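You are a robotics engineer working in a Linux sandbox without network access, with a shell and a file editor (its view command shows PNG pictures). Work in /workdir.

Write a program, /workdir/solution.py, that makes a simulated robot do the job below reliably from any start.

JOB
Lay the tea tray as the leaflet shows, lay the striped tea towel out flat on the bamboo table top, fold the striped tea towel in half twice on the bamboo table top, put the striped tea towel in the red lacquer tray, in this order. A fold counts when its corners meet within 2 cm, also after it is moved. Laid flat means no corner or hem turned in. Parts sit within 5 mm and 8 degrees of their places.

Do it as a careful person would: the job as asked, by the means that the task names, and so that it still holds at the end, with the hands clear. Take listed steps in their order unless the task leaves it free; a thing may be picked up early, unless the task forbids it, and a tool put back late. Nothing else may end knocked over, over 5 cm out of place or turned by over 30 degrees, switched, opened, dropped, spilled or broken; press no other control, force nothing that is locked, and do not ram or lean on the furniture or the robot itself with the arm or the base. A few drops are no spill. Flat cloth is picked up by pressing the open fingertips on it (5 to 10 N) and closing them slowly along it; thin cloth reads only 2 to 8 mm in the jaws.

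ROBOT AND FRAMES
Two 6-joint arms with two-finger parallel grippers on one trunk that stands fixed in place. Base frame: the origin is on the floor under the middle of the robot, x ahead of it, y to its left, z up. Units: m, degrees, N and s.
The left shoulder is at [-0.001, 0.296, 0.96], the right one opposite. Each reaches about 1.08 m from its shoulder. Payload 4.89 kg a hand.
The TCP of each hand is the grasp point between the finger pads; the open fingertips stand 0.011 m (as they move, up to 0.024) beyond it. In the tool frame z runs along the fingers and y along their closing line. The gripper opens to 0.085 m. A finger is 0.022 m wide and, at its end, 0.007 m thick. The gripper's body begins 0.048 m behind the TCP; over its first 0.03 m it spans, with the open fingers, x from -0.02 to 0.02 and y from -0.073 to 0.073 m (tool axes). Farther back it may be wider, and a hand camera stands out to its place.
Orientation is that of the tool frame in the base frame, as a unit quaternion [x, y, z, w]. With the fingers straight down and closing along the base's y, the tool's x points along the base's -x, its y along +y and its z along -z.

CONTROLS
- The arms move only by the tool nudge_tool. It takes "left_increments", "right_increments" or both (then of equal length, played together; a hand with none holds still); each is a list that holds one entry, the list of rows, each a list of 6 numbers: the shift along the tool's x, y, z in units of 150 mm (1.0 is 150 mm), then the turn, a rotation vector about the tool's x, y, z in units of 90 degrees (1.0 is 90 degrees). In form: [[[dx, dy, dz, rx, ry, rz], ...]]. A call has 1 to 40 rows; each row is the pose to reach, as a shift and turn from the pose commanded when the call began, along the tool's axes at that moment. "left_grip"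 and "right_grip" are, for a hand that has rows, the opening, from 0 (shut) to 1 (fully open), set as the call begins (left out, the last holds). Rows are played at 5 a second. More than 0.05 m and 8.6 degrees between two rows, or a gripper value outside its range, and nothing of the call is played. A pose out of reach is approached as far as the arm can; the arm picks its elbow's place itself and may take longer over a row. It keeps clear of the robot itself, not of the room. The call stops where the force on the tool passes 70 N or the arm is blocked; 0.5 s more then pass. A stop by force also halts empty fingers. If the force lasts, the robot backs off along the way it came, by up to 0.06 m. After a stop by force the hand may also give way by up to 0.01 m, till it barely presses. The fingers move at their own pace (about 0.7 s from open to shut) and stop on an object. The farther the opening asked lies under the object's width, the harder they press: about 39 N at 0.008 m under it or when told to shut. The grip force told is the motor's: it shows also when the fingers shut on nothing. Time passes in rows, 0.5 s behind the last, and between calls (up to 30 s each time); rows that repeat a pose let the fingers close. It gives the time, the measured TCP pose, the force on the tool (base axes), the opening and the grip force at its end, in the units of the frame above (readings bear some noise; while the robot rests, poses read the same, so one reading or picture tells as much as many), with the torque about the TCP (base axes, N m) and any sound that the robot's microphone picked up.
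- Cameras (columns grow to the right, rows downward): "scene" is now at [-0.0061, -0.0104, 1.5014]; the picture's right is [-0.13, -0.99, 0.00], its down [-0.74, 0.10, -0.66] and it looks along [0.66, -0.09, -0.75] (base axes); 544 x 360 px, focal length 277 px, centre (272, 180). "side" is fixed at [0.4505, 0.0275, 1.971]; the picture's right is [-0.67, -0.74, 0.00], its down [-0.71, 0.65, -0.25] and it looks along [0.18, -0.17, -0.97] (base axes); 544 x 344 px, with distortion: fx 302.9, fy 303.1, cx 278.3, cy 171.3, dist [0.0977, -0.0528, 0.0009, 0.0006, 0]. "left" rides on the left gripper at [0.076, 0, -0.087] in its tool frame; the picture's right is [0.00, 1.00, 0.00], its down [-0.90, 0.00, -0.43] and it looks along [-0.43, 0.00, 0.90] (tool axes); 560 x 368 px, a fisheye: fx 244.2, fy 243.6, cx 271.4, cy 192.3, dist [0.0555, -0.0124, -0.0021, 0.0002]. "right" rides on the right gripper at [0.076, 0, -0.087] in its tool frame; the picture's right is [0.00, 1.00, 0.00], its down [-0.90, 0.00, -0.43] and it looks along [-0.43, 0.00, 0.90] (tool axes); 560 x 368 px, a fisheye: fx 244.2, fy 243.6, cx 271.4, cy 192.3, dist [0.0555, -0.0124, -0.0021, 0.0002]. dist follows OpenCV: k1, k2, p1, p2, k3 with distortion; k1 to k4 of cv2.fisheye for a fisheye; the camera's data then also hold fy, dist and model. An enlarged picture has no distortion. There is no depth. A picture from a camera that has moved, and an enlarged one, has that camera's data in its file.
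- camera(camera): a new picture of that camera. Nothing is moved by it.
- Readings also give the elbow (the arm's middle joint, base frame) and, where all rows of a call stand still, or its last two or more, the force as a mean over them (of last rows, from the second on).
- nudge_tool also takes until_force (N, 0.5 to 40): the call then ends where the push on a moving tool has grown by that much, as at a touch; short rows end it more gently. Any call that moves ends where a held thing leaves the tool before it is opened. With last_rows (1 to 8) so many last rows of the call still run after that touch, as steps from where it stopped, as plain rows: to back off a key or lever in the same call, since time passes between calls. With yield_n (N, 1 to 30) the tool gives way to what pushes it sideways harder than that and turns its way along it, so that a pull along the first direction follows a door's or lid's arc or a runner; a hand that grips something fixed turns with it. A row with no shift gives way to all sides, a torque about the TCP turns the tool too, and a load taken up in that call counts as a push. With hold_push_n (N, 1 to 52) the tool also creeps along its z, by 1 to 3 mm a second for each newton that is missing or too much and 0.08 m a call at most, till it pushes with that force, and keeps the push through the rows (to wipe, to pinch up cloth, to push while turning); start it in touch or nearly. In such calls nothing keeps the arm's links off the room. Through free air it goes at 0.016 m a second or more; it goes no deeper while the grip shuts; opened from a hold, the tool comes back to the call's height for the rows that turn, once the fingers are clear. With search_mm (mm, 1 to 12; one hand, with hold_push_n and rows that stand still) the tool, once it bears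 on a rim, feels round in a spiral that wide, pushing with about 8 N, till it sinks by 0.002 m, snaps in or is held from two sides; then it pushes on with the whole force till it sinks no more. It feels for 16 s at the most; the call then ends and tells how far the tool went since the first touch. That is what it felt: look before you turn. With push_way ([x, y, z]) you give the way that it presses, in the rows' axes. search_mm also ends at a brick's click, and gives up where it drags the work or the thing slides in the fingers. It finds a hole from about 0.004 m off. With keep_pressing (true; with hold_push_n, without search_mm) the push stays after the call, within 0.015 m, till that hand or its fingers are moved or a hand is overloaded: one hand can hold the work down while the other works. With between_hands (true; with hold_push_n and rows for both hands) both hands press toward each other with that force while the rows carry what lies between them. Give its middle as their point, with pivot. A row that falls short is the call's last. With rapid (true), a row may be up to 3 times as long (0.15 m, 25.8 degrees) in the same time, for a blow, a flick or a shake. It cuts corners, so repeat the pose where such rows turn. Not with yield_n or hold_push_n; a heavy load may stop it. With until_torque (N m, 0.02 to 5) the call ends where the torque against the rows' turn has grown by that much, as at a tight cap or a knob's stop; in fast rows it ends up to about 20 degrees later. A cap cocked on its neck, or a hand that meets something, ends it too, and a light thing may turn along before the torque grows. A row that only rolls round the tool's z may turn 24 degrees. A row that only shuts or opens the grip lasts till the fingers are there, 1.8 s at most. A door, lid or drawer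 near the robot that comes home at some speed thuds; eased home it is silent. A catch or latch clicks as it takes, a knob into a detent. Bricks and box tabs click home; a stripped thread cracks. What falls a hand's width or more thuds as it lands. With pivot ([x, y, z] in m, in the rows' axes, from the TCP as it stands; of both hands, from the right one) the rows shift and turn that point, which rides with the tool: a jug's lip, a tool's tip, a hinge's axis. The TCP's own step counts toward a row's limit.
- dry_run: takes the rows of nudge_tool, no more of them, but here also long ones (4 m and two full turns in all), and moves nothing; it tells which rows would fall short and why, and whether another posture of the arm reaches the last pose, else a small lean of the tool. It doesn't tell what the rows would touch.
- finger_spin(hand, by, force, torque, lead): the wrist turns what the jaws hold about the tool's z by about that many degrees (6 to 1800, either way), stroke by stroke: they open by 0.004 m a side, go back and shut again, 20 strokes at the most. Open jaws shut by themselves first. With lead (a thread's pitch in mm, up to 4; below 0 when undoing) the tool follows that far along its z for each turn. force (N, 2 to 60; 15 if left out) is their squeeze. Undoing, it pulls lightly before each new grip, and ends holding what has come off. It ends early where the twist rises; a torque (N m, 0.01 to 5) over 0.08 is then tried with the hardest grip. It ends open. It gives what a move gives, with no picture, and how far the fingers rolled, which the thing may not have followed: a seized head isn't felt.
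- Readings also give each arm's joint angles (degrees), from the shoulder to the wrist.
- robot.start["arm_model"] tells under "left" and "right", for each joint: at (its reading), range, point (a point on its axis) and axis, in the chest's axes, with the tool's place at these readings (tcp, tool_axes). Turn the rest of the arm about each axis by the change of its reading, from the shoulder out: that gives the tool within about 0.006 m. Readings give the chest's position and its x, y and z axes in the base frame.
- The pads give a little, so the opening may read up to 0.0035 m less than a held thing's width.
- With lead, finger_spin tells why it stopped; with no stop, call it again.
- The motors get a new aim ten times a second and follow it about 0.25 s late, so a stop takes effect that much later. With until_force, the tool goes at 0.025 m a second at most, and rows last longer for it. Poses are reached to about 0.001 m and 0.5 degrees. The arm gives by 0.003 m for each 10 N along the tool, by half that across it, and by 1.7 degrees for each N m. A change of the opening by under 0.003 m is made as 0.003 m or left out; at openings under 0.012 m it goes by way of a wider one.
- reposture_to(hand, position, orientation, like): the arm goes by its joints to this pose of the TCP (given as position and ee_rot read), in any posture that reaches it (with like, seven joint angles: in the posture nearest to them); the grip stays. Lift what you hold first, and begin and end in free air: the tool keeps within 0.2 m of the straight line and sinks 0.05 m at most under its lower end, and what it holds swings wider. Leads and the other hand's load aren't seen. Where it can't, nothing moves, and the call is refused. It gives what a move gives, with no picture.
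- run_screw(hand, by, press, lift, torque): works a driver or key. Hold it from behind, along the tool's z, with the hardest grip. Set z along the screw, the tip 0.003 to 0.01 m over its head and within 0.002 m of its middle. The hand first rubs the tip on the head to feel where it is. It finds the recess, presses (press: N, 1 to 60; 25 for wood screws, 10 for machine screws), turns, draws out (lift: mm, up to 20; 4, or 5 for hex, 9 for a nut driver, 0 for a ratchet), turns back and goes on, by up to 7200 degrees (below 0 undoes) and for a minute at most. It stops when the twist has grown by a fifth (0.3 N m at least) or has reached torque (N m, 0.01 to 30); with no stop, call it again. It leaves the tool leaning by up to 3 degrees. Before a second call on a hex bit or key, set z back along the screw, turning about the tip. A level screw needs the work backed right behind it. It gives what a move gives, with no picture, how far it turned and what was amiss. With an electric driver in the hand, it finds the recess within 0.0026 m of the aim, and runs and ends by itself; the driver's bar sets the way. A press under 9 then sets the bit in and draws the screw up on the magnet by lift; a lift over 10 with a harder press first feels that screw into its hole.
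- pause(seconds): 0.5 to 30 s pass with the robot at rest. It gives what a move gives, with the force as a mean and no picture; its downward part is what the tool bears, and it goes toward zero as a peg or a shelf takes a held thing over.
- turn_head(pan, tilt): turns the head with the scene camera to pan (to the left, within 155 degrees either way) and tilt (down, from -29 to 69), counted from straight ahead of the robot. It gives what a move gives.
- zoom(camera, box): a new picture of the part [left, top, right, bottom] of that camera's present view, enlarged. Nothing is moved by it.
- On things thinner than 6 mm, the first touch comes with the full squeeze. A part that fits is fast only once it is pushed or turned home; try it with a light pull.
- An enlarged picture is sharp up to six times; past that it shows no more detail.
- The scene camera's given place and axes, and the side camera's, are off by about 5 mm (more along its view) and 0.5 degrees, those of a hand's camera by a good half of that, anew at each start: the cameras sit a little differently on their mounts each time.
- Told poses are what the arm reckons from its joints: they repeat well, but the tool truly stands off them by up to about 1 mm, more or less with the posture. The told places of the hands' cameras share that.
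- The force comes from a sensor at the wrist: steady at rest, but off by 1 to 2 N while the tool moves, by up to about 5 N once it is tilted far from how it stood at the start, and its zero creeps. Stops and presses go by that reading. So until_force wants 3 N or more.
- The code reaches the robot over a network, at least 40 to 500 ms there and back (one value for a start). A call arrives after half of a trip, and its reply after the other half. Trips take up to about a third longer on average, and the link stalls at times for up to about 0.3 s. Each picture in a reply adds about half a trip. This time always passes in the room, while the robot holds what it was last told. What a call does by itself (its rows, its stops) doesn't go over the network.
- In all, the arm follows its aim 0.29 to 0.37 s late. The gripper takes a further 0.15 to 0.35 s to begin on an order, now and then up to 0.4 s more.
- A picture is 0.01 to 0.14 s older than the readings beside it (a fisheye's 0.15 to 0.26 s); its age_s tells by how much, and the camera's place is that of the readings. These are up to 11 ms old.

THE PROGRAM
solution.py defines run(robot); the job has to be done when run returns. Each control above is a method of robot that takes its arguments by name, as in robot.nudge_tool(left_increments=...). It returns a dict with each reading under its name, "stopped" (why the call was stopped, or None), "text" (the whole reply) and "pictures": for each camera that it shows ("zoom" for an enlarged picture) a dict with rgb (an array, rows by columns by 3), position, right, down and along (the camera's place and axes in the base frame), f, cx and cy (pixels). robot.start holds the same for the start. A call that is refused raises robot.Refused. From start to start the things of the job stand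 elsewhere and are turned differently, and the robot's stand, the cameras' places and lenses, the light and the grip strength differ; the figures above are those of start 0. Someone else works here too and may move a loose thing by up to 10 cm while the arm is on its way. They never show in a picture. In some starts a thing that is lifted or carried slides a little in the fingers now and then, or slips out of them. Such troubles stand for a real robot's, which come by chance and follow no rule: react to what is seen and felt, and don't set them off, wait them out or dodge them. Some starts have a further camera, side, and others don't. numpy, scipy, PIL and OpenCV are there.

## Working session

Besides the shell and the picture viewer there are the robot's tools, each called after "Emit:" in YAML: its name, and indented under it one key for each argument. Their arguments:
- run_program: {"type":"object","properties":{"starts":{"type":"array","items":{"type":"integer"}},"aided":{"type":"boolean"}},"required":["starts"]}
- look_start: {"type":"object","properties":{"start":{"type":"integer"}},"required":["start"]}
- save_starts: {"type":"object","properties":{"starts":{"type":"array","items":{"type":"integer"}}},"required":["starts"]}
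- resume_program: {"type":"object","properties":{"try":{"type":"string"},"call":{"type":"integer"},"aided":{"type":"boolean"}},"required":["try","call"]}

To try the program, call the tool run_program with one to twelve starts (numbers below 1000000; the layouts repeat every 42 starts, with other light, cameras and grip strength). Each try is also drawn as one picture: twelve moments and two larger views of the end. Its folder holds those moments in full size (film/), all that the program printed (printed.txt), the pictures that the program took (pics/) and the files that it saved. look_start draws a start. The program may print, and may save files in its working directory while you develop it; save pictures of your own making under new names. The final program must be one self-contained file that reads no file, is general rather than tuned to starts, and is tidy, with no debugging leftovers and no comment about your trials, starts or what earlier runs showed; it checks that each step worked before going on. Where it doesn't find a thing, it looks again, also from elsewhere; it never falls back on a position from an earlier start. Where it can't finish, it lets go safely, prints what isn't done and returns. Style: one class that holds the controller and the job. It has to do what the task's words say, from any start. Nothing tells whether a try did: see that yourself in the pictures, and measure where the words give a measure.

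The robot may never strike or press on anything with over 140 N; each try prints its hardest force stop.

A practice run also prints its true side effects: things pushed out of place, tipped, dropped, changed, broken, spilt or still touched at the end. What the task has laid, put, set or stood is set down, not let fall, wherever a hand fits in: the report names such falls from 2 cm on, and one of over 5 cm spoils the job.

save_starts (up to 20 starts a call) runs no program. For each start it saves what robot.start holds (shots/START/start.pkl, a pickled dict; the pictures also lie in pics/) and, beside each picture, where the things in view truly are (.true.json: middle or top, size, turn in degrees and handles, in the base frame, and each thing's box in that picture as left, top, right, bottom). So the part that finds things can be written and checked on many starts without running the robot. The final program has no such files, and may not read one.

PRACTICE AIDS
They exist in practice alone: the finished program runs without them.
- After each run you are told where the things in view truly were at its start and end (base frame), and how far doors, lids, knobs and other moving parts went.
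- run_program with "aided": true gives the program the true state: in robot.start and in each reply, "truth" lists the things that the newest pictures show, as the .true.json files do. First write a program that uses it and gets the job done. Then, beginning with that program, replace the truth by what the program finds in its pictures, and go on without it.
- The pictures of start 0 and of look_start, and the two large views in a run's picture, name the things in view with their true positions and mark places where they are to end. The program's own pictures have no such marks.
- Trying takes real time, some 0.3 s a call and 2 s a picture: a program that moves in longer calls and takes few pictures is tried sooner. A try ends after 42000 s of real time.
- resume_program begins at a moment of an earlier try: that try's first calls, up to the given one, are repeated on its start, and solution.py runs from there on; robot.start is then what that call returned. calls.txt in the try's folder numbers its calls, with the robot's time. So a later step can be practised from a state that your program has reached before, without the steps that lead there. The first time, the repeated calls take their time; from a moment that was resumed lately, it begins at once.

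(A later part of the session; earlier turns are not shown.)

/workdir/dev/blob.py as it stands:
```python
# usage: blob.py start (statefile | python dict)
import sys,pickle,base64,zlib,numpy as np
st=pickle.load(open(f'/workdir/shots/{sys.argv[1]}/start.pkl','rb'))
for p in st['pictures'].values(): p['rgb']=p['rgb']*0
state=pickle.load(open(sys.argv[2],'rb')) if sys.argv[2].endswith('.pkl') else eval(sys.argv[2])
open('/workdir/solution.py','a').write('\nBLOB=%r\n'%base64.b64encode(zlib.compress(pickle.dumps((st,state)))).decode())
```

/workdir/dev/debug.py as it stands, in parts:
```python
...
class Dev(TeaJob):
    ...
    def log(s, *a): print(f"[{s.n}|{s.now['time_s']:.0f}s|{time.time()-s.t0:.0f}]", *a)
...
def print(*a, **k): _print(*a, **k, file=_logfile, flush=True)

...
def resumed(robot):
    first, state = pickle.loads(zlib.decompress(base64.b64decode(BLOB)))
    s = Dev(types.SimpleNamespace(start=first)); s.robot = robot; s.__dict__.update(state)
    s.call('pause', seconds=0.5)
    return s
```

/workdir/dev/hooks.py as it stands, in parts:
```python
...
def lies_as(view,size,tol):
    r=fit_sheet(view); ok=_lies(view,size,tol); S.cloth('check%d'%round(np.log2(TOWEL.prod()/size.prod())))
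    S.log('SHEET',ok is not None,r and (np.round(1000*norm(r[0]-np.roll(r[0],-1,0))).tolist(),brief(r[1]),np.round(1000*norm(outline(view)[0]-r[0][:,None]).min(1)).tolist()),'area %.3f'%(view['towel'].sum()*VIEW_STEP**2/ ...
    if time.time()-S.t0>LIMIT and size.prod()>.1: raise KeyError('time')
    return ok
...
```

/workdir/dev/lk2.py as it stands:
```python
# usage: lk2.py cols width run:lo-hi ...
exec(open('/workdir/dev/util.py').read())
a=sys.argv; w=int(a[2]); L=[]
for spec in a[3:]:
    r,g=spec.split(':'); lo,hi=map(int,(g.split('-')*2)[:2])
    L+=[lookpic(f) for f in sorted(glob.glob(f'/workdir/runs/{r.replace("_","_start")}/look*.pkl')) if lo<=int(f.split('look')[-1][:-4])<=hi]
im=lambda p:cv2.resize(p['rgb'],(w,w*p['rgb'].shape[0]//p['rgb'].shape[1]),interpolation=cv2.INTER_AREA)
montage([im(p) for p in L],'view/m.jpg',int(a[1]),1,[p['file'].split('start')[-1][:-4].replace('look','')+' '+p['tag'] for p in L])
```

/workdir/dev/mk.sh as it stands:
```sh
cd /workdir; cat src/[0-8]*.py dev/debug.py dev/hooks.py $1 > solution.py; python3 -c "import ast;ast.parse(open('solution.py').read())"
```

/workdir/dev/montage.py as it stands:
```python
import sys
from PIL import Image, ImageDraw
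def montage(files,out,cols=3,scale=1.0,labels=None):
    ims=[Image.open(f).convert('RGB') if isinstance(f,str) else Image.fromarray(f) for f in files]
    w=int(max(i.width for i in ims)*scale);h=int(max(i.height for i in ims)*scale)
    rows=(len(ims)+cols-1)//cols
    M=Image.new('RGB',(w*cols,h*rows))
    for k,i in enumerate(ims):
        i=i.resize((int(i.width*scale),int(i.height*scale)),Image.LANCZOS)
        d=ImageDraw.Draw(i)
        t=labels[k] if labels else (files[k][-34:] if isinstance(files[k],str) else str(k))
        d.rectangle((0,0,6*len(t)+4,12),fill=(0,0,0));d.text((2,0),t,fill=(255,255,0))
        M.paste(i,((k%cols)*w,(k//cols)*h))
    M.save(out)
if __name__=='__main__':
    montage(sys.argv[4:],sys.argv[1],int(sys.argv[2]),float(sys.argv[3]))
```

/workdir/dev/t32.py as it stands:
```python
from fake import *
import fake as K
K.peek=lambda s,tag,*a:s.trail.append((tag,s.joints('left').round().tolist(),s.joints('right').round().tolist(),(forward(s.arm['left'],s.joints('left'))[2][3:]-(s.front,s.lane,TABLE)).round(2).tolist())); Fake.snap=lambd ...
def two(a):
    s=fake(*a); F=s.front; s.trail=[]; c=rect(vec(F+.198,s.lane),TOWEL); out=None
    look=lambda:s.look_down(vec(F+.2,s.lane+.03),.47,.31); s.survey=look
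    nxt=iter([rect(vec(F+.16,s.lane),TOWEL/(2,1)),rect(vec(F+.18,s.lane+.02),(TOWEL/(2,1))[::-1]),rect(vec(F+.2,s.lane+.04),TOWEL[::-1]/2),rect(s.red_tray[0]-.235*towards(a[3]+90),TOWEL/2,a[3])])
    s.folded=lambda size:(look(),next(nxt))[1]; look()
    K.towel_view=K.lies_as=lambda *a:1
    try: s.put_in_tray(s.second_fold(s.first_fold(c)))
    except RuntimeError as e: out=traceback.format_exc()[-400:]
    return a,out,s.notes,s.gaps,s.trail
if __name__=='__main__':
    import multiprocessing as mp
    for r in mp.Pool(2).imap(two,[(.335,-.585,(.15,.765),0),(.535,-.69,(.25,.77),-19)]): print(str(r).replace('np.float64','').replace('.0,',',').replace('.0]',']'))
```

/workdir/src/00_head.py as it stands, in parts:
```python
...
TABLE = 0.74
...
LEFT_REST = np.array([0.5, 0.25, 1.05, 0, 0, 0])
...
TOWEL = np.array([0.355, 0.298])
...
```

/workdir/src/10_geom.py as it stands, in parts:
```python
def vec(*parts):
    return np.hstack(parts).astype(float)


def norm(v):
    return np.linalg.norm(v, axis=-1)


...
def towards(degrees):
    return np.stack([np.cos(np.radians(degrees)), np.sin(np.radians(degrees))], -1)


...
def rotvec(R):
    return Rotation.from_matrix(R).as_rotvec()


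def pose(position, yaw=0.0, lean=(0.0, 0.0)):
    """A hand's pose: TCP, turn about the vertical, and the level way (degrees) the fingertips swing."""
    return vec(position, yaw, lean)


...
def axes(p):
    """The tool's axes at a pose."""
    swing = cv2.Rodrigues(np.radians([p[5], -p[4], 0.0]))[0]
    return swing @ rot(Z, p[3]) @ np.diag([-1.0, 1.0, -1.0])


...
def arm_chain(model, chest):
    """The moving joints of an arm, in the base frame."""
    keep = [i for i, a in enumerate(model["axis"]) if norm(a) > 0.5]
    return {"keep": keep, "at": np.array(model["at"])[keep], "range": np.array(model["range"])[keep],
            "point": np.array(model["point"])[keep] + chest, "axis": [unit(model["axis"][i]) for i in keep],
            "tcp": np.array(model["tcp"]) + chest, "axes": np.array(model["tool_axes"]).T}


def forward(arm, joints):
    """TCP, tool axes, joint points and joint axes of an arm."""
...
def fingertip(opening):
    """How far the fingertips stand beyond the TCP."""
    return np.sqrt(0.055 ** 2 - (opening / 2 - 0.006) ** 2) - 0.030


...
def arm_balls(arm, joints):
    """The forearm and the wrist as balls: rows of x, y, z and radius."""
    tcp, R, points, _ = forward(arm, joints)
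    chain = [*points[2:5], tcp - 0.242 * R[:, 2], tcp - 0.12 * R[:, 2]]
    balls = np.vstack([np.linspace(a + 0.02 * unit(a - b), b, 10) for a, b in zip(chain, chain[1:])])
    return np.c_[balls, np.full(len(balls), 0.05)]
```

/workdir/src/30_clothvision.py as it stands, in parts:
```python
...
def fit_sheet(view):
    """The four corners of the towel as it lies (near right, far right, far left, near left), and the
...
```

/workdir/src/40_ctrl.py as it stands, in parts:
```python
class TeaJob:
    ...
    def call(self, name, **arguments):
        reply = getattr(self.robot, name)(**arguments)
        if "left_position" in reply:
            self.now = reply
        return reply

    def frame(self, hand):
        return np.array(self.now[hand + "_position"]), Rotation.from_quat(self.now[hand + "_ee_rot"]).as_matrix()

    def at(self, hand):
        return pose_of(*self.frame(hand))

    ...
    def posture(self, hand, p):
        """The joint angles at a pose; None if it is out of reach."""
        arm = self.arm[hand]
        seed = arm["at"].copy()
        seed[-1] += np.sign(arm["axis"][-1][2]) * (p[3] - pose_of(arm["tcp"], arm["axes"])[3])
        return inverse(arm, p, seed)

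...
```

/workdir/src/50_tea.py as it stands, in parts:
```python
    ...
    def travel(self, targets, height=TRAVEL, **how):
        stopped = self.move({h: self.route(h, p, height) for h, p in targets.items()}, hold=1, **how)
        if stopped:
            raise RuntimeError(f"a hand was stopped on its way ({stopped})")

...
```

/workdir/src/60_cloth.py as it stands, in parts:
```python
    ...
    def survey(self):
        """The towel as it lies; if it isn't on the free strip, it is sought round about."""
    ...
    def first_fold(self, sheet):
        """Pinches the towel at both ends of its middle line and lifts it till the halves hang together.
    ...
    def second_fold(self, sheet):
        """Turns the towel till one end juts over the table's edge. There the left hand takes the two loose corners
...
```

Emit:
resume_program:
  try: "025_start4"
  call: 149
  aided: true

```text
start 4: the program ran to its end; ended at 365 s after 18 calls; force stops 0; side effects: none; picture: runs/026_start4/film.png
truly, at the start (base frame, m): clay teapot middle [0.586, -0.478, 0.767], turned -97.0 degrees; teapot lid middle [0.485, -0.519, 0.754], turned 23.0 degrees; small tea cup middle [0.546, -0.186, 0.756], turned 105.0 degrees; small tea cup middle [0.608, -0.259, 0.756], turned -179.0 degrees; small tea cup middle [0.708, -0.261, 0.756], turned -96.0 degrees; striped tea towel middle [0.73, -0.127, 0.762], its own corners [[0.754, -0.006, 0.741], [0.693, -0.126, 0.741], [0.723, -0.236, 0.741], [0.776, -0.078, 0.764]], 21% lying open; bamboo table top top [0.784, -0.12, 0.74], turned -90.0 degrees; towel tray top [0.718, 0.2, 0.744], turned -95.0 degrees; red lacquer tray middle [0.718, 0.2, 0.749], turned -95.0 degrees; tea tray middle [0.734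, -0.435, 0.751], turned -90.0 degrees
truly, at the end (base frame, m): clay teapot middle [0.734, -0.494, 0.785], turned -90.0 degrees; teapot lid middle [0.735, -0.494, 0.82], turned 23.0 degrees; small tea cup middle [0.701, -0.357, 0.774], turned 105.0 degrees; small tea cup middle [0.699, -0.418, 0.774], turned -179.0 degrees; small tea cup middle [0.76, -0.388, 0.774], turned -95.0 degrees; striped tea towel middle [0.583, -0.121, 0.742], its own corners [[0.502, 0.03, 0.751], [0.506, 0.016, 0.751], [0.5, -0.271, 0.741], [0.499, -0.266, 0.746]], 52% lying open; bamboo table top top [0.784, -0.12, 0.74], turned -90.0 degrees; towel tray top [0.718, 0.2, 0.744], turned -95.0 degrees; red lacquer tray middle [0.718, 0.2, 0.749], turned -95.0 degrees
```

```bash
cd /workdir; cut -c1-260 runs/026_start4/log.txt; python3 dev/lk2.py 4 400 026_4:150-170
```

```text
[152|329s|5] TOWEL check0 [[19, 612, 1], [369, 606, 1], [379, 320, 2], [26, 316, 2]] 0.99 0.751 [0.0, 0.0847]
[152|329s|5] SHEET True ([354.0, 290.0, 358.0, 297.0], 0.0037, [1.0, 2.0, 4.0, 3.0]) area 0.997
[152|329s|5] CHECKPOINT 152 
[156|340s|57] pinch {'left': [0.6275, 0.0036, 0.7658, -88.8615, 0.0, -0.0], 'right': [0.6325, -0.2501, 0.7658, 91.1385, -0.0, 0.0]}  [0.0024, 0.0024]
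[158|346s|104] TOWEL carry [[-60, 620, 36], [-64, 598, 38], [-51, 317, 35], [-57, 322, 32]] 0.08 0.951 [0.0024, 0.0024]
[160|351s|147] TOWEL carry [[69, 619, 11], [73, 605, 11], [67, 318, 1], [67, 323, 6]] 0.51 0.762 [0.0024, 0.0024]
[162|351s|153] TOWEL laid [[69, 619, 11], [73, 605, 11], [67, 318, 1], [66, 323, 6]] 0.51 0.762 [0.0024, 0.0024]
[162|351s|153]    tips [[230.0, 594.0, 11.0], [230.0, 344.0, 11.0]] [[0.9, 1.1, 1.6], [-0.3, -1.5, 1.7]]
[167|365s|194] TOWEL check1 [[69, 619, 11], [73, 605, 11], [67, 318, 1], [66, 323, 6]] 0.52 0.754 [0.0224, 0.0847]
[167|365s|195] SHEET True ([177.0, 293.0, 178.0, 305.0], 0.0044, [5.0, 2.0, 0.0, 4.0]) area 1.015
Traceback (most recent call last):
  File "solution.py", line 1686, in run
    s.second_fold(s.first_fold(sheet)); s.log('END')
                  ~~~~~~~~~~~~^^^^^^^
  File "solution.py", line 1441, in first_fold
    return self.folded(TOWEL / (2, 1))
           ~~~~~~~~~~~^^^^^^^^^^^^^^^^
  File "solution.py", line 1683, in folded
    v=s.survey(); r=lies_as(v,size,.012)
                    ~~~~~~~^^^^^^^^^^^^^
  File "solution.py", line 1667, in lies_as
    S.log('SHEET',ok is not None,r and (np.round(1000*norm(r[0]-np.roll(r[0],-1,0))).tolist(),brief(r[1]),np.round(1000*norm(outline(view)[0]-r[0][:,None]).min(1)).tolist()),'area %.3f'%(view['towel'].sum()*VIEW_STEP**2/size.prod())); checkpoint(S)
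                                                                                                                                                                                                                                           ~~~~~~~~~~^^^
  File "solution.py", line 1642, in checkpoint
    pickle.dump(d, open(f'state{s.n:03d}.pkl', 'wb')); s.log('CHECKPOINT', s.n, name)
    ~~~~~~~~~~~^^^^^^^^^^^^^^^^^^^^^^^^^^^^^^^^^^^^^^
AttributeError: Can't get local object 'run.<locals>.folded'
```

View /workdir/view/m.jpg

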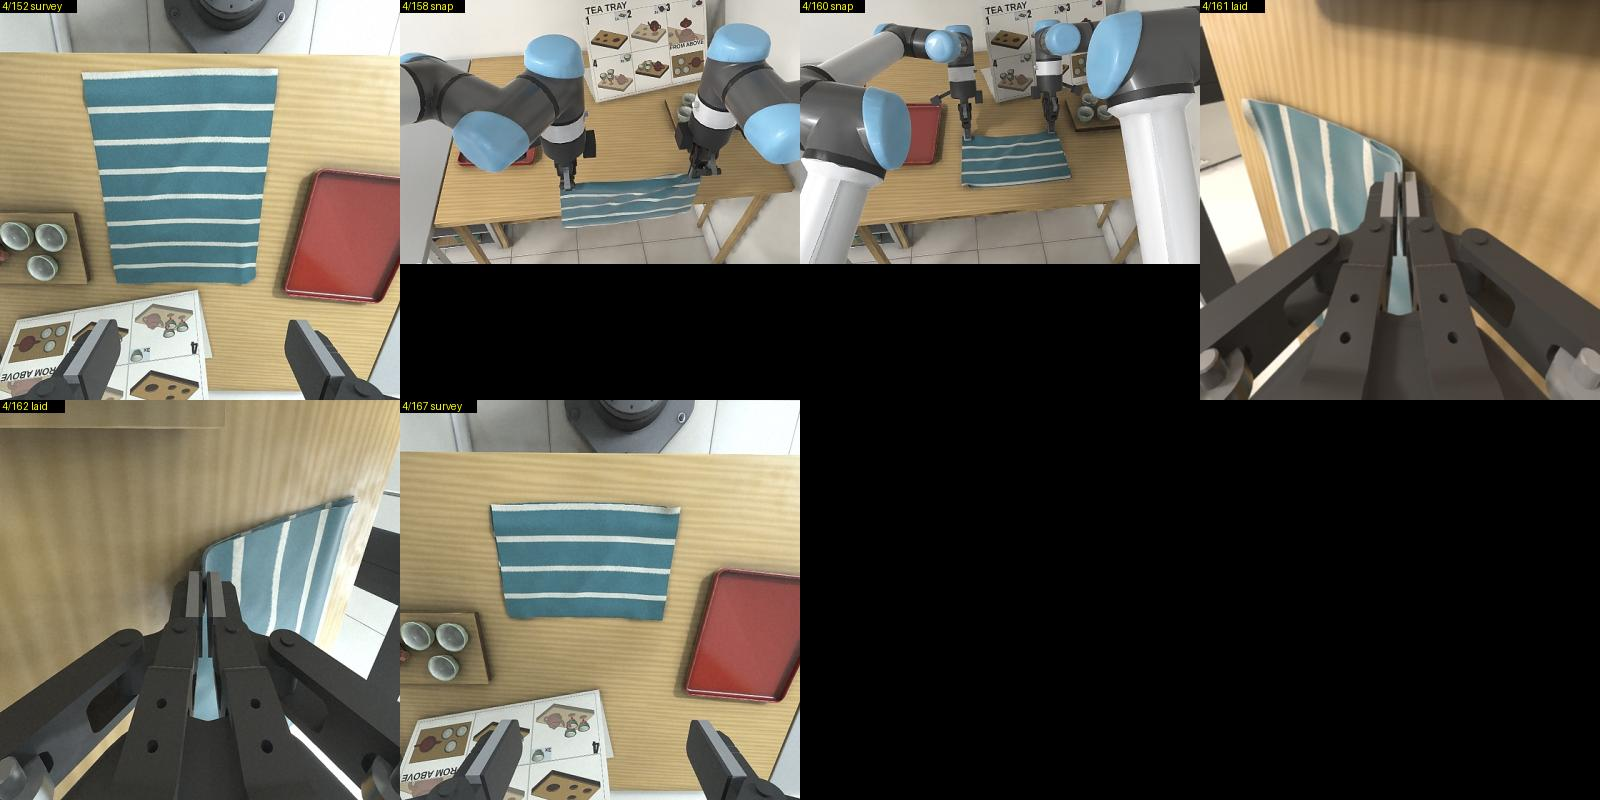

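```bash
cd /workdir; cat > dev/e17.py <<'E'
def folded(s,size):
    v=s.survey(); r=lies_as(v,size,.012)
    return fit_sheet(v)[0]
Dev.folded=folded
def run(robot):
    global S
    s=S=resumed(robot)
    try:
        sheet=lies_as(s.survey(),TOWEL,.012)
        s.second_fold(s.first_fold(sheet)); s.log('END')
    except Exception: print(traceback.format_exc())
E
sh dev/mk.sh dev/e17.py; python3 dev/blob.py 4 runs/025_start4/state149.pkl
```

```text
(no output)
```

Emit:
resume_program:
  try: "025_start4"
  call: 149
  aided: true

```text
start 4: the program ran to its end; ended at 431 s after 52 calls; force stops 0; side effects: none; picture: runs/027_start4/film.png
truly, at the start (base frame, m): clay teapot middle [0.586, -0.478, 0.767], turned -97.0 degrees; teapot lid middle [0.485, -0.519, 0.754], turned 23.0 degrees; small tea cup middle [0.546, -0.186, 0.756], turned 105.0 degrees; small tea cup middle [0.608, -0.259, 0.756], turned -179.0 degrees; small tea cup middle [0.708, -0.261, 0.756], turned -96.0 degrees; striped tea towel middle [0.73, -0.127, 0.762], its own corners [[0.754, -0.006, 0.741], [0.693, -0.126, 0.741], [0.723, -0.236, 0.741], [0.776, -0.078, 0.764]], 21% lying open; bamboo table top top [0.784, -0.12, 0.74], turned -90.0 degrees; towel tray top [0.718, 0.2, 0.744], turned -95.0 degrees; red lacquer tray middle [0.718, 0.2, 0.749], turned -95.0 degrees; tea tray middle [0.734, -0.435, 0.751], turned -90.0 degrees
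truly, at the end (base frame, m): clay teapot middle [0.734, -0.494, 0.785], turned -90.0 degrees; teapot lid middle [0.735, -0.494, 0.82], turned 23.0 degrees; small tea cup middle [0.701, -0.357, 0.774], turned 105.0 degrees; small tea cup middle [0.699, -0.418, 0.774], turned -179.0 degrees; small tea cup middle [0.76, -0.388, 0.774], turned -95.0 degrees; striped tea towel middle [0.561, -0.11, 0.742], its own corners [[0.712, -0.03, 0.749], [0.698, -0.035, 0.75], [0.414, -0.026, 0.732], [0.417, -0.026, 0.741]], 50% lying open; bamboo table top top [0.784, -0.12, 0.74], turned -90.0 degrees; towel tray top [0.718, 0.2, 0.744], turned -95.0 degrees; tea tray middle [0.734, -0.435, 0.751], turned -90.0 degrees; red lacquer tray middle [0.718, 0.2, 0.749], turned -95.0 degrees
```

```bash
cd /workdir; cat > dev/lg.sh <<'E'
# lg.sh run lo hi : compact log
awk -F'[[|]' -v a=$2 -v b=${3:-9999} '!/^\[/ || ($2>=a && $2<=b)' /workdir/runs/$1/log.txt | grep -v CHECKPOINT | sed 's/\.0\([],]\)/\1/g; s/, / /g; s/|[0-9]*s|[0-9]*\]/]/' | cut -c1-${4:-200}
E
sh dev/lg.sh 027_start4 167; python3 dev/lk2.py 5 380 027_4:168-210
```

```text
[167] TOWEL check1 [[68 619 10] [73 605 10] [68 318 1] [68 323 6]] 0.51 0.754 [0.0224 0.0851]
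[167] SHEET True ([179 294 176 305] 0.0042 [5 3 0 4]) area 1.017
[176] TOWEL check1 [[314 586 9] [300 579 10] [18 543 1] [23 544 5]] 0.51 0.753 [0.0851 0.0851]
[176] SHEET True ([296 175 305 178] 0.0049 [2 1 5 4]) area 1.011
[186] SHORT left [0.3801 0.0155 0.7423 -145 34.4146 -49.1491] [0.3799 0.0157 0.8019 -144.9688 34.304 -48.9163] time_s: 417.6 | left_position: [0.3799 0.0157 0.8019] | left_ee_rot: [0.827 0.261 0.15 0.
[186] SHORT right [0.441 -0.1959 0.7981 0 0 8] [0.442 -0.197 0.8065 -0 0.3439 8.0243] time_s: 417.6 | left_position: [0.3799 0.0157 0.8019] | left_ee_rot: [0.827 0.261 0.15 0.475] | left_force: [2.2 -
[189] TOWEL before [[279 559 9] [265 554 10] [-19 563 -8] [-16 563 1]] 0.5 0.753 [0.05 0.0301]
[189]    tips [[-42 590 51] [9 395 43]] [[2.3 -0.5 1.5] [0.5 0.5 0.6]]
[190] TOWEL before [[279 559 9] [265 554 10] [-19 563 -8] [-16 563 1]] 0.5 0.753 [0.05 0.0301]
[191] SHORT left [0.4145 -0.0337 0.7423 -145 34.4146 -49.1491] [0.3811 0.0148 0.7998 -144.9688 34.304 -48.9163] time_s: 420.9 | left_position: [0.3811 0.0148 0.7998] | left_ee_rot: [0.827 0.261 0.15 0
[192] TOWEL under [[279 559 9] [265 554 10] [-19 563 -8] [-16 563 1]] 0.5 0.753 [0.05 0.0301]
[192]    tips [[-41 589 49] [9 395 43]] [[2.2 -0.4 1.4] [0.1 0.4 0.6]]
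[193] SHORT left [0.4087 -0.0255 0.7503 -145 34.4146 -49.1491] [0.3811 0.0139 0.7998 -144.9688 34.304 -48.9163] time_s: 422.8 | left_position: [0.3811 0.0139 0.7998] | left_ee_rot: [0.827 0.261 0.15 0
[198] TOWEL pinched [[279 559 9] [265 554 10] [-19 563 -8] [-16 563 1]] 0.5 0.753 [0 0]
[198]    tips [[-40 585 47] [8 397 1]] [[2.2 0.1 0.7] [-1.1 0.1 7]]
[199] TOWEL pinched [[279 559 9] [265 554 10] [-19 563 -7] [-16 563 2]] 0.5 0.753 [0 0]
[201] TOWEL carry [[279 559 9] [265 554 10] [-19 563 -8] [-16 563 1]] 0.5 0.753 [0 0]
Traceback (most recent call last):
  File "solution.py" line 1686 in run
    s.second_fold(s.first_fold(sheet)); s.log('END')
    ~~~~~~~~~~~~~^^^^^^^^^^^^^^^^^^^^^
  File "solution.py" line 1493 in second_fold
    self.carry({h: path[a:b] for h path in paths.items()} speed=0.1 hold=1); peek(self,'turning',HANDS,.1)
    ~~~~~~~~~~^^^^^^^^^^^^^^^^^^^^^^^^^^^^^^^^^^^^^^^^^^^^^^^^^^^^^^^^^^^^^^^^
  File "solution.py" line 1653 in carry
    try: TeaJob.carry(s,*a,**k)
         ~~~~~~~~~~~~^^^^^^^^^^
  File "solution.py" line 1262 in carry
    raise RuntimeError("the towel has left the fingers")
RuntimeError: the towel has left the fingers
```

View /workdir/view/m.jpg

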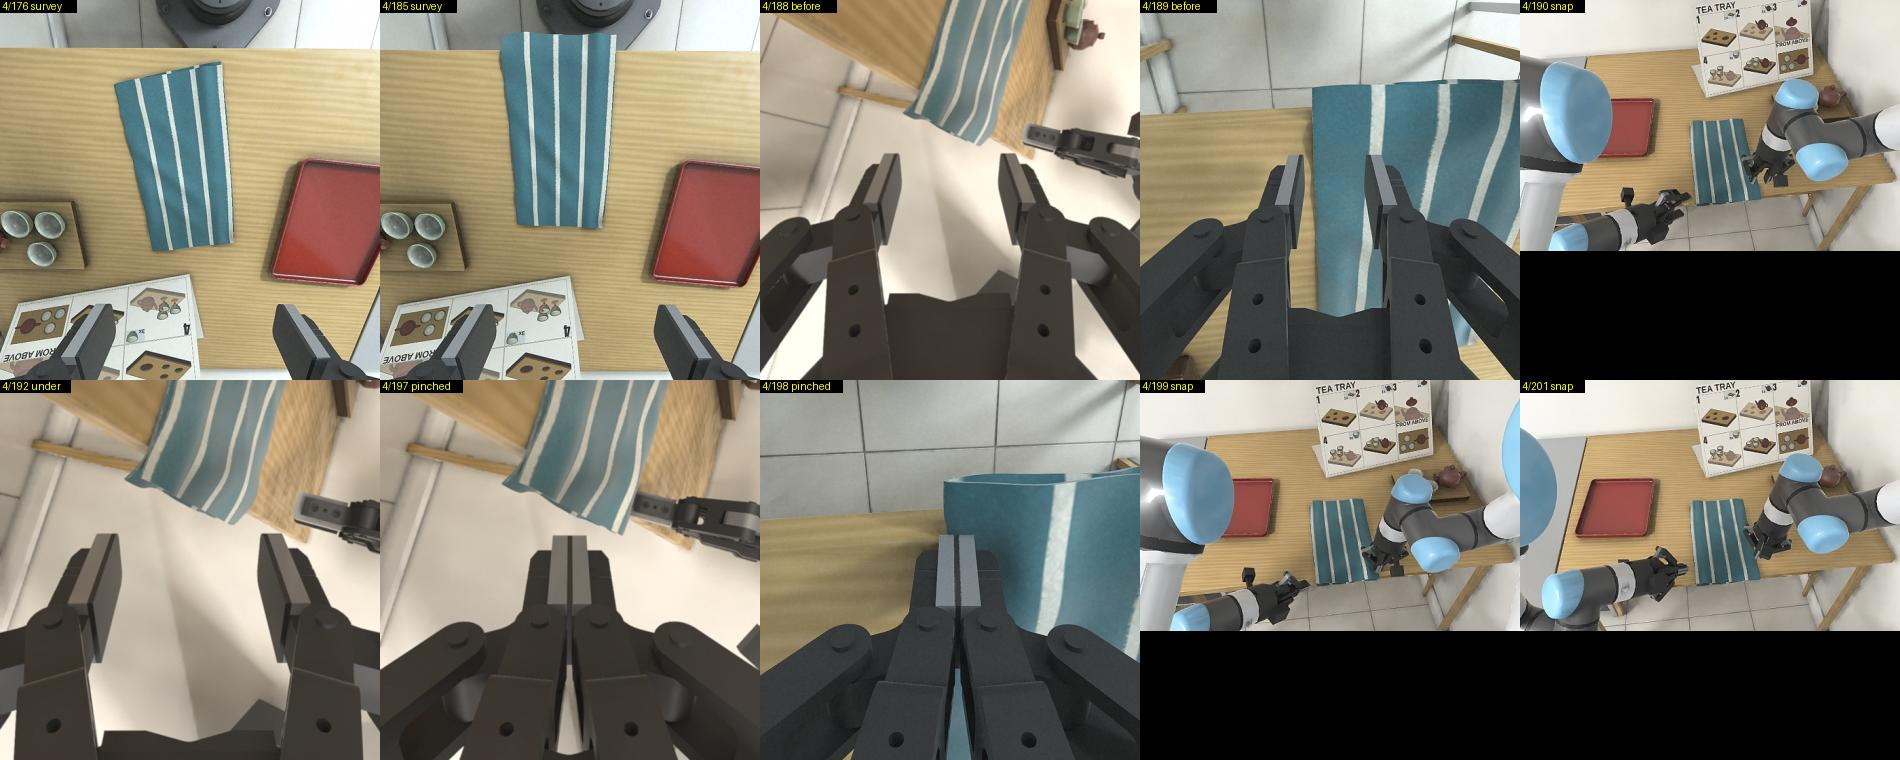

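```bash
cd /workdir && python3 -c "
import pickle
p=pickle.load(open('runs/027_start4/look192.pkl','rb'));print(p['now']['text'])
p=pickle.load(open('runs/025_start5/look176.pkl','rb'));print(p['now']['text'][-500:])"; cat > dev/e18.py <<'E'
def run(robot):
    global S
    s=S=Dev(robot)
    try:
        s.travel({"left": LEFT_REST, "right": pose((0.6, -0.45, 1.1))})
        def dry(h,p):
            tcp,R=s.frame(h); P=np.linspace(s.at(h),p,5)[1:]
            r=s.call('dry_run',**{h+'_increments':[[vec((p[:3]-tcp)@R/.15,rotvec(R.T@axes(p))/(np.pi/2)).tolist() for p in P]]})
            return r
        first=True
        for F,y in ((.335,-.05),(.435,-.05),(.535,-.05),(.335,-.15)):
            for tilt,hd in ((60,-55),(60,-70),(60,-85),(45,-55),(45,-70),(45,-30),(75,-85)):
                p=pose((F-.012,y,TABLE),hd-90,tilt*towards(hd)); p=p-pose(fingertip(0)*axes(p)[:,2])
                r=dry('left',p)
                if first: print({k:v for k,v in r.items()}); first=False
                j=s.posture('left',p)
                print(F,y,tilt,hd,None if j is None else j.round(),r['text'][-330:].replace('\n',' | '))
    except Exception: print(traceback.format_exc())
E
sh dev/mk.sh dev/e18.py
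```

```text
time_s: 420.9
left_position: [0.3811, 0.0148, 0.7998]
left_ee_rot: [0.827, 0.261, 0.15, 0.475]
left_force: [2.2, -0.4, 1.4]
left_wrist_torque: [0.04, 0.34, -0.16]
left_gripper_width: 0.05
left_gripper_force: 0.1
left_joint angles: [23.5, 53.7, 0.0, 144.3, 253.6, 63.2, -107.1]
left_elbow: [0.3711, 0.2768, 1.2119]
left hand out of reach, approached as far as the arm can: row 2 (row 2: the arm would meet the robot's body; short by 0.011 m and 0.0 degrees)
right_position: [0.4423, -0.1969, 0.8067]
right_ee_rot: [0.0, 0.998, 0.07, 0.003]
right_force: [0.1, 0.4, 0.6]
right_wrist_torque: [-0.08, 0.01, 0.01]
right_gripper_width: 0.0301
right_gripper_force: 0.1
right_joint angles: [8.1, 12.7, 0.0, 134.8, 149.0, 82.2, 8.2]
right_elbow: [0.152, -0.4, 1.3751]
left joints allow a turn about the tool's z of: [60.0, -280.0]
chest position: [0.0001, 0.0001, 0.96]
chest axes: [[1.0, 0.0, 0.0], [0.0, 1.0, 0.0], [0.0, 0.0, 1.0]]
head pan, tilt: [-6.5, 48.8]
, -0.001]
right_force: [0.2, -0.7, -1.2]
right_wrist_torque: [0.07, 0.05, 0.0]
right_gripper_width: 0.0024
right_gripper_force: 39.6
right_joint angles: [1.7, 55.1, 0.0, 49.3, 104.4, 89.9, 0.8]
right_elbow: [0.408, -0.4031, 1.203]
left joints allow a turn about the tool's z of: [220.0, -120.0]
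right joints allow a turn about the tool's z of: [170.0, -170.0]
chest position: [-0.0, -0.0001, 0.9599]
chest axes: [[1.0, 0.0, -0.0001], [0.0, 1.0, 0.0], [0.0001, 0.0, 1.0]]
head pan, tilt: [-13.3, 45.4]
```

Emit:
run_program:
  starts: [4]
  aided: true

```text
start 4: the program ran to its end; ended at 2 s after 1 calls; force stops 0; side effects: none; picture: runs/028_start4/film.png
truly, at the start (base frame, m): clay teapot middle [0.586, -0.478, 0.767], turned -97.0 degrees; teapot lid middle [0.485, -0.519, 0.754], turned 23.0 degrees; small tea cup middle [0.546, -0.186, 0.756], turned 105.0 degrees; small tea cup middle [0.608, -0.259, 0.756], turned -179.0 degrees; small tea cup middle [0.708, -0.261, 0.756], turned -96.0 degrees; striped tea towel middle [0.73, -0.127, 0.762], its own corners [[0.754, -0.006, 0.741], [0.693, -0.126, 0.741], [0.723, -0.236, 0.741], [0.776, -0.078, 0.764]], 21% lying open; bamboo table top top [0.784, -0.12, 0.74], turned -90.0 degrees; towel tray top [0.718, 0.2, 0.744], turned -95.0 degrees; red lacquer tray middle [0.718, 0.2, 0.749], turned -95.0 degrees; tea tray middle [0.734, -0.435, 0.751], turned -90.0 degrees
truly, at the end (base frame, m): clay teapot middle [0.586, -0.478, 0.767], turned -97.0 degrees; teapot lid middle [0.485, -0.519, 0.754], turned 23.0 degrees; small tea cup middle [0.546, -0.186, 0.756], turned 105.0 degrees; small tea cup middle [0.608, -0.259, 0.756], turned -179.0 degrees; small tea cup middle [0.708, -0.261, 0.756], turned -96.0 degrees; striped tea towel middle [0.73, -0.127, 0.762], its own corners [[0.754, -0.006, 0.741], [0.693, -0.126, 0.741], [0.723, -0.236, 0.741], [0.776, -0.078, 0.764]], 21% lying open; bamboo table top top [0.784, -0.12, 0.74], turned -90.0 degrees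; towel tray top [0.718, 0.2, 0.744], turned -95.0 degrees; tea tray middle [0.734, -0.435, 0.751], turned -90.0 degrees; red lacquer tray middle [0.718, 0.2, 0.749], turned -95.0 degrees
```

```bash
cd /workdir && cut -c1-700 runs/028_start4/log.txt | head -1;  cut -c1-380 runs/028_start4/log.txt | tail -n +2
```

```text
[1|2s|3] STOP stopped in row 8 (right hand): the arm was blocked; the commanded pose is now the measured one
[1|2s|3] SHORT left [0.5, 0.25, 1.05, 0.0, 0.0, 0.0] [0.5054, 0.2297, 1.0486, 0.0, 0.2292, -0.4584] time_s: 2.2 | left_position: [0.5054, 0.2297, 1.0486] | left_ee_rot: [0.0, 1.0, -0.004, 0.002] | left_force: [-0.3, 0.4, -0.4] | left_wrist_torque: [-0.05, -0.04, -0.01] | left_gripper_width: 0.0851 | left_grippe
[1|2s|3] SHORT right [0.6, -0.45, 1.1, 0.0, 0.0, 0.0] [0.5844, -0.4388, 1.0926, 0.0, -0.2292, 0.2292] time_s: 2.2 | left_position: [0.5054, 0.2297, 1.0486] | left_ee_rot: [0.0, 1.0, -0.004, 0.002] | left_force: [-0.3, 0.4, -0.4] | left_wrist_torque: [-0.05, -0.04, -0.01] | left_gripper_width: 0.0851 | left_grippe
Traceback (most recent call last):
  File "solution.py", line 1681, in run
    s.travel({"left": LEFT_REST, "right": pose((0.6, -0.45, 1.1))})
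    ~~~~~~~~^^^^^^^^^^^^^^^^^^^^^^^^^^^^^^^^^^^^^^^^^^^^^^^^^^^^^^^
  File "solution.py", line 874, in travel
    raise RuntimeError(f"a hand was stopped on its way ({stopped})")
RuntimeError: a hand was stopped on its way (stopped in row 8 (right hand): the arm was blocked; the commanded pose is now the measured one)
```

```bash
cd /workdir && cat > dev/e18.py <<'E'
def run(robot):
    global S
    s=S=Dev(robot); out=[]
    try:
        s.travel({"left": LEFT_REST, "right": pose((0.75, -0.33, 1.15))})
        def dry(h,p):
            tcp,R=s.frame(h); P=np.linspace(s.at(h),p,5)[1:]
            r=s.call('dry_run',**{h+'_increments':[[vec((p[:3]-tcp)@R/.15,rotvec(R.T@axes(p))/(np.pi/2)).tolist() for p in P]]})
            return r
        for F in (.335,.385,.435,.485,.535):
          for y in (0,-.05,-.15):
            for tilt in (30,45,60,75):
              for hd in (-30,-55,-70,-85,-100):
                p=pose((F-.012,y,TABLE),hd-90,tilt*towards(hd)); p=p-pose(fingertip(0)*axes(p)[:,2])
                r=dry('left',p); out.append((F,y,tilt,hd,p,s.posture('left',p),r))
    except Exception: print(traceback.format_exc())
    pickle.dump(out,open('dry.pkl','wb'))
E
sh dev/mk.sh dev/e18.py
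```

```text
(no output)
```

Emit:
run_program:
  starts: [4]
  aided: true

```text
start 4: the program ran to its end; ended at 30 s after 301 calls; force stops 0; side effects: none; picture: runs/029_start4/film.png
truly, at the start (base frame, m): clay teapot middle [0.586, -0.478, 0.767], turned -97.0 degrees; teapot lid middle [0.485, -0.519, 0.754], turned 23.0 degrees; small tea cup middle [0.546, -0.186, 0.756], turned 105.0 degrees; small tea cup middle [0.608, -0.259, 0.756], turned -179.0 degrees; small tea cup middle [0.708, -0.261, 0.756], turned -96.0 degrees; striped tea towel middle [0.73, -0.127, 0.762], its own corners [[0.754, -0.006, 0.741], [0.693, -0.126, 0.741], [0.723, -0.236, 0.741], [0.776, -0.078, 0.764]], 21% lying open; bamboo table top top [0.784, -0.12, 0.74], turned -90.0 degrees; towel tray top [0.718, 0.2, 0.744], turned -95.0 degrees; red lacquer tray middle [0.718, 0.2, 0.749], turned -95.0 degrees; tea tray middle [0.734, -0.435, 0.751], turned -90.0 degrees
truly, at the end (base frame, m): clay teapot middle [0.586, -0.478, 0.767], turned -97.0 degrees; teapot lid middle [0.485, -0.519, 0.754], turned 23.0 degrees; small tea cup middle [0.546, -0.186, 0.756], turned 105.0 degrees; small tea cup middle [0.608, -0.259, 0.756], turned -179.0 degrees; small tea cup middle [0.708, -0.261, 0.756], turned -96.0 degrees; striped tea towel middle [0.73, -0.127, 0.762], its own corners [[0.754, -0.006, 0.741], [0.693, -0.126, 0.741], [0.723, -0.236, 0.741], [0.776, -0.078, 0.764]], 21% lying open; bamboo table top top [0.784, -0.12, 0.74], turned -90.0 degrees; towel tray top [0.718, 0.2, 0.744], turned -95.0 degrees; red lacquer tray middle [0.718, 0.2, 0.749], turned -95.0 degrees; leaflet middle [0.959, -0.284, 0.873], turned -79.0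 degrees; tea tray middle [0.734, -0.435, 0.751], turned -90.0 degrees
```

```bash
cd /workdir && python3 - <<'E'
import pickle,collections,re
D=pickle.load(open('runs/029_start4/dry.pkl','rb'))
c=collections.Counter(re.sub(r'[-\d.]+','#',d[-1]['text']) for d in D)
for k,v in c.most_common(8): print(v,k[:420].replace('\n',' | '))
print(D[0][-1]); 
E
```

```text
213 every row is in reach
49 left hand would fall short: row # (row #: joint # at its end (# is at the shoulder); short by # m and # degrees; another posture of the arm reaches the last pose)
27 left hand would fall short: row # (row #: the arm would meet the robot's body; short by # m and # degrees; no clear posture reaches the last pose from here; it does with the tool turned by [#, #, #] degrees about the base axes)
7 left hand would fall short: row # (row #: the arm would meet the robot's body; short by # m and # degrees; another posture of the arm reaches the last pose)
3 left hand would fall short: row # (row #: the arm would meet the robot's body; short by # m and # degrees; no clear posture reaches the last pose from here)
1 left hand would fall short: row #, # (row #: the arm would meet the robot's body; short by # m and # degrees; no clear posture reaches the last pose from here; it does with the tool turned by [#, #, #] degrees about the base axes)
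{'stopped': None, 'text': 'every row is in reach', 'every row is in reach': '', 'truth': [{'name': 'clay teapot', 'centre': [0.586, -0.478, 0.767], 'size': [0.12, 0.066, 0.055], 'yaw': -97.0, 'tilt': 0, 'foot_top_z': [0.74, 0.795]}, {'name': 'teapot lid', 'centre': [0.485, -0.519, 0.754], 'size': [0.049, 0.049, 0.028], 'yaw': 23.0, 'tilt': 0, 'foot_top_z': [0.74, 0.768]}, {'name': 'small tea cup', 'centre': [0.546, -0.186, 0.756], 'size': [0.05, 0.049, 0.033], 'yaw': 105.0, 'tilt': 0, 'foot_top_z': [0.74, 0.773]}, {'name': 'small tea cup', 'centre': [0.608, -0.259, 0.756], 'size': [0.05, 0.049, 0.033], 'yaw': -179.0, 'tilt': 0, 'foot_top_z': [0.74, 0.773]}, {'name': 'small tea cup', 'centre': [0.708, -0.261, 0.756], 'size': [0.05, 0.049, 0.033], 'yaw': -96.0, 'tilt': 0, 'foot_top_z': [0.74, 0.773]}, {'name': 'striped tea towel', 'centre': [0.73, -0.127, 0.762], 'corners': [[0.648, -0.154, 0.764], [0.71, -0.244, 0.741], [0.812, -0.065, 0.749], [0.754, -0.006, 0.741]], 'top_z': 0.818, 'own_corners': [[0.754, -0.006, 0.741], [0.693, -0.126, 0.741], [0.723, -0.236, 0.741], [0.776, -0.078, 0.764]], 'lies_open': 0.21}, {'name': 'bamboo table top', 'top': [0.784, -0.12, 0.74], 'size': [0.93, 0.69], 'yaw': -90.0}, {'name': 'towel tray', 'top': [0.718, 0.2, 0.744], 'size': [0.207, 0.237], 'yaw': -95.0}, {'name': 'red lacquer tray', 'centre': [0.718, 0.2, 0.749], 'size': [0.215, 0.245, 0.018], 'yaw': -95.0, 'tilt': 0, 'foot_top_z': [0.74, 0.758]}, {'name': 'leaflet', 'centre': [0.959, -0.284, 0.873], 'size': [0.42, 0.193, 0.265], 'yaw': -79.0, 'tilt': 0, 'foot_top_z': [0.74, 1.005]}, {'name': 'tea tray', 'centre': [0.734, -0.435, 0.751], 'size': [0.225, 0.14, 0.023], 'yaw': -90.0, 'tilt': 0, 'foot_top_z': [0.74, 0.763]}], 'pictures': {}}
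```

```bash
cd /workdir && python3 - <<'E'
import pickle,collections,re
exec(open('/workdir/dev/util.py').read())
D=pickle.load(open('runs/029_start4/dry.pkl','rb'))
T=collections.defaultdict(str)
st=pickle.load(open('/workdir/shots/4/start.pkl','rb')); arm=arm_chain(st['arm_model']['left'],np.array(st['chest position']))
B=[];G=[]
for F,y,t,hd,p,j,r in D:
    k='.' if 'every' in r['text'] else 'B' if 'body' in r['text'] else 'J'
    T[F,y]+=(' ' if hd==-30 else '')+k
    if j is not None:
        b=arm_balls(arm,j); 
        (B if k=='B' else G).append(forward(arm,j)[2][4])
print('tilt 30 45 60 75 ; hd -30 -55 -70 -85 -100')
for k,v in T.items(): print(k,v)
B,G=np.array(B),np.array(G); print(B[np.argsort(-B[:,0])][:12].round(3)); print(G[np.argsort(norm(G[:,:2]))][:10].round(3))
print(forward(arm,np.array([23.5, 53.7, 144.3, 253.6, 63.2, -107.1]))[2][3:])
E
```

```text
tilt 30 45 60 75 ; hd -30 -55 -70 -85 -100
(0.335, 0)  ....J ....J BBB.J BBBB.
(0.335, -0.05)  ....J ....J BBB.J BBB.J
(0.335, -0.15)  ....J .B..J BBB.J BBB.J
(0.385, 0)  ....J ....J BB... BB...
(0.385, -0.05)  ....J ....J BB..J BB..J
(0.385, -0.15)  ....J ....J BB..J BB..J
(0.435, 0)  ....J ....J B.... BJ...
(0.435, -0.05)  ....J ....J B...J B....
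(0.435, -0.15)  ....J ....J B...J B...J
(0.485, 0)  ....J ....J ..... .....
(0.485, -0.05)  ....J ....J ....J .....
(0.485, -0.15)  ....J ....J ....J ....J
(0.535, 0)  ....J ....J ..... .....
(0.535, -0.05)  ....J ....J ....J .....
(0.535, -0.15)  ....J ....J ....J ....J
[[0.222 0.266 0.749]
 [0.213 0.111 0.713]
 [0.207 0.08  0.713]
 [0.206 0.075 0.787]
 [0.204 0.104 0.789]
 [0.197 0.168 0.788]
 [0.192 0.009 0.789]
 [0.19  0.196 0.794]
 [0.19  0.212 0.791]
 [0.187 0.102 0.788]
 [0.184 0.002 0.713]
 [0.184 0.147 0.787]]
[[ 0.124  0.012  0.864]
 [ 0.117  0.105  0.861]
 [ 0.161 -0.007  0.926]
 [ 0.169  0.007  0.862]
 [ 0.153  0.086  0.924]
 [ 0.113  0.15   0.86 ]
 [ 0.162  0.099  0.86 ]
 [ 0.194  0.028  0.921]
 [ 0.148  0.13   0.923]
 [ 0.206 -0.012  0.924]]
[[0.2603 0.3254 0.8388]
 [0.2097 0.2089 0.8389]
 [0.3111 0.1157 0.871 ]]
```

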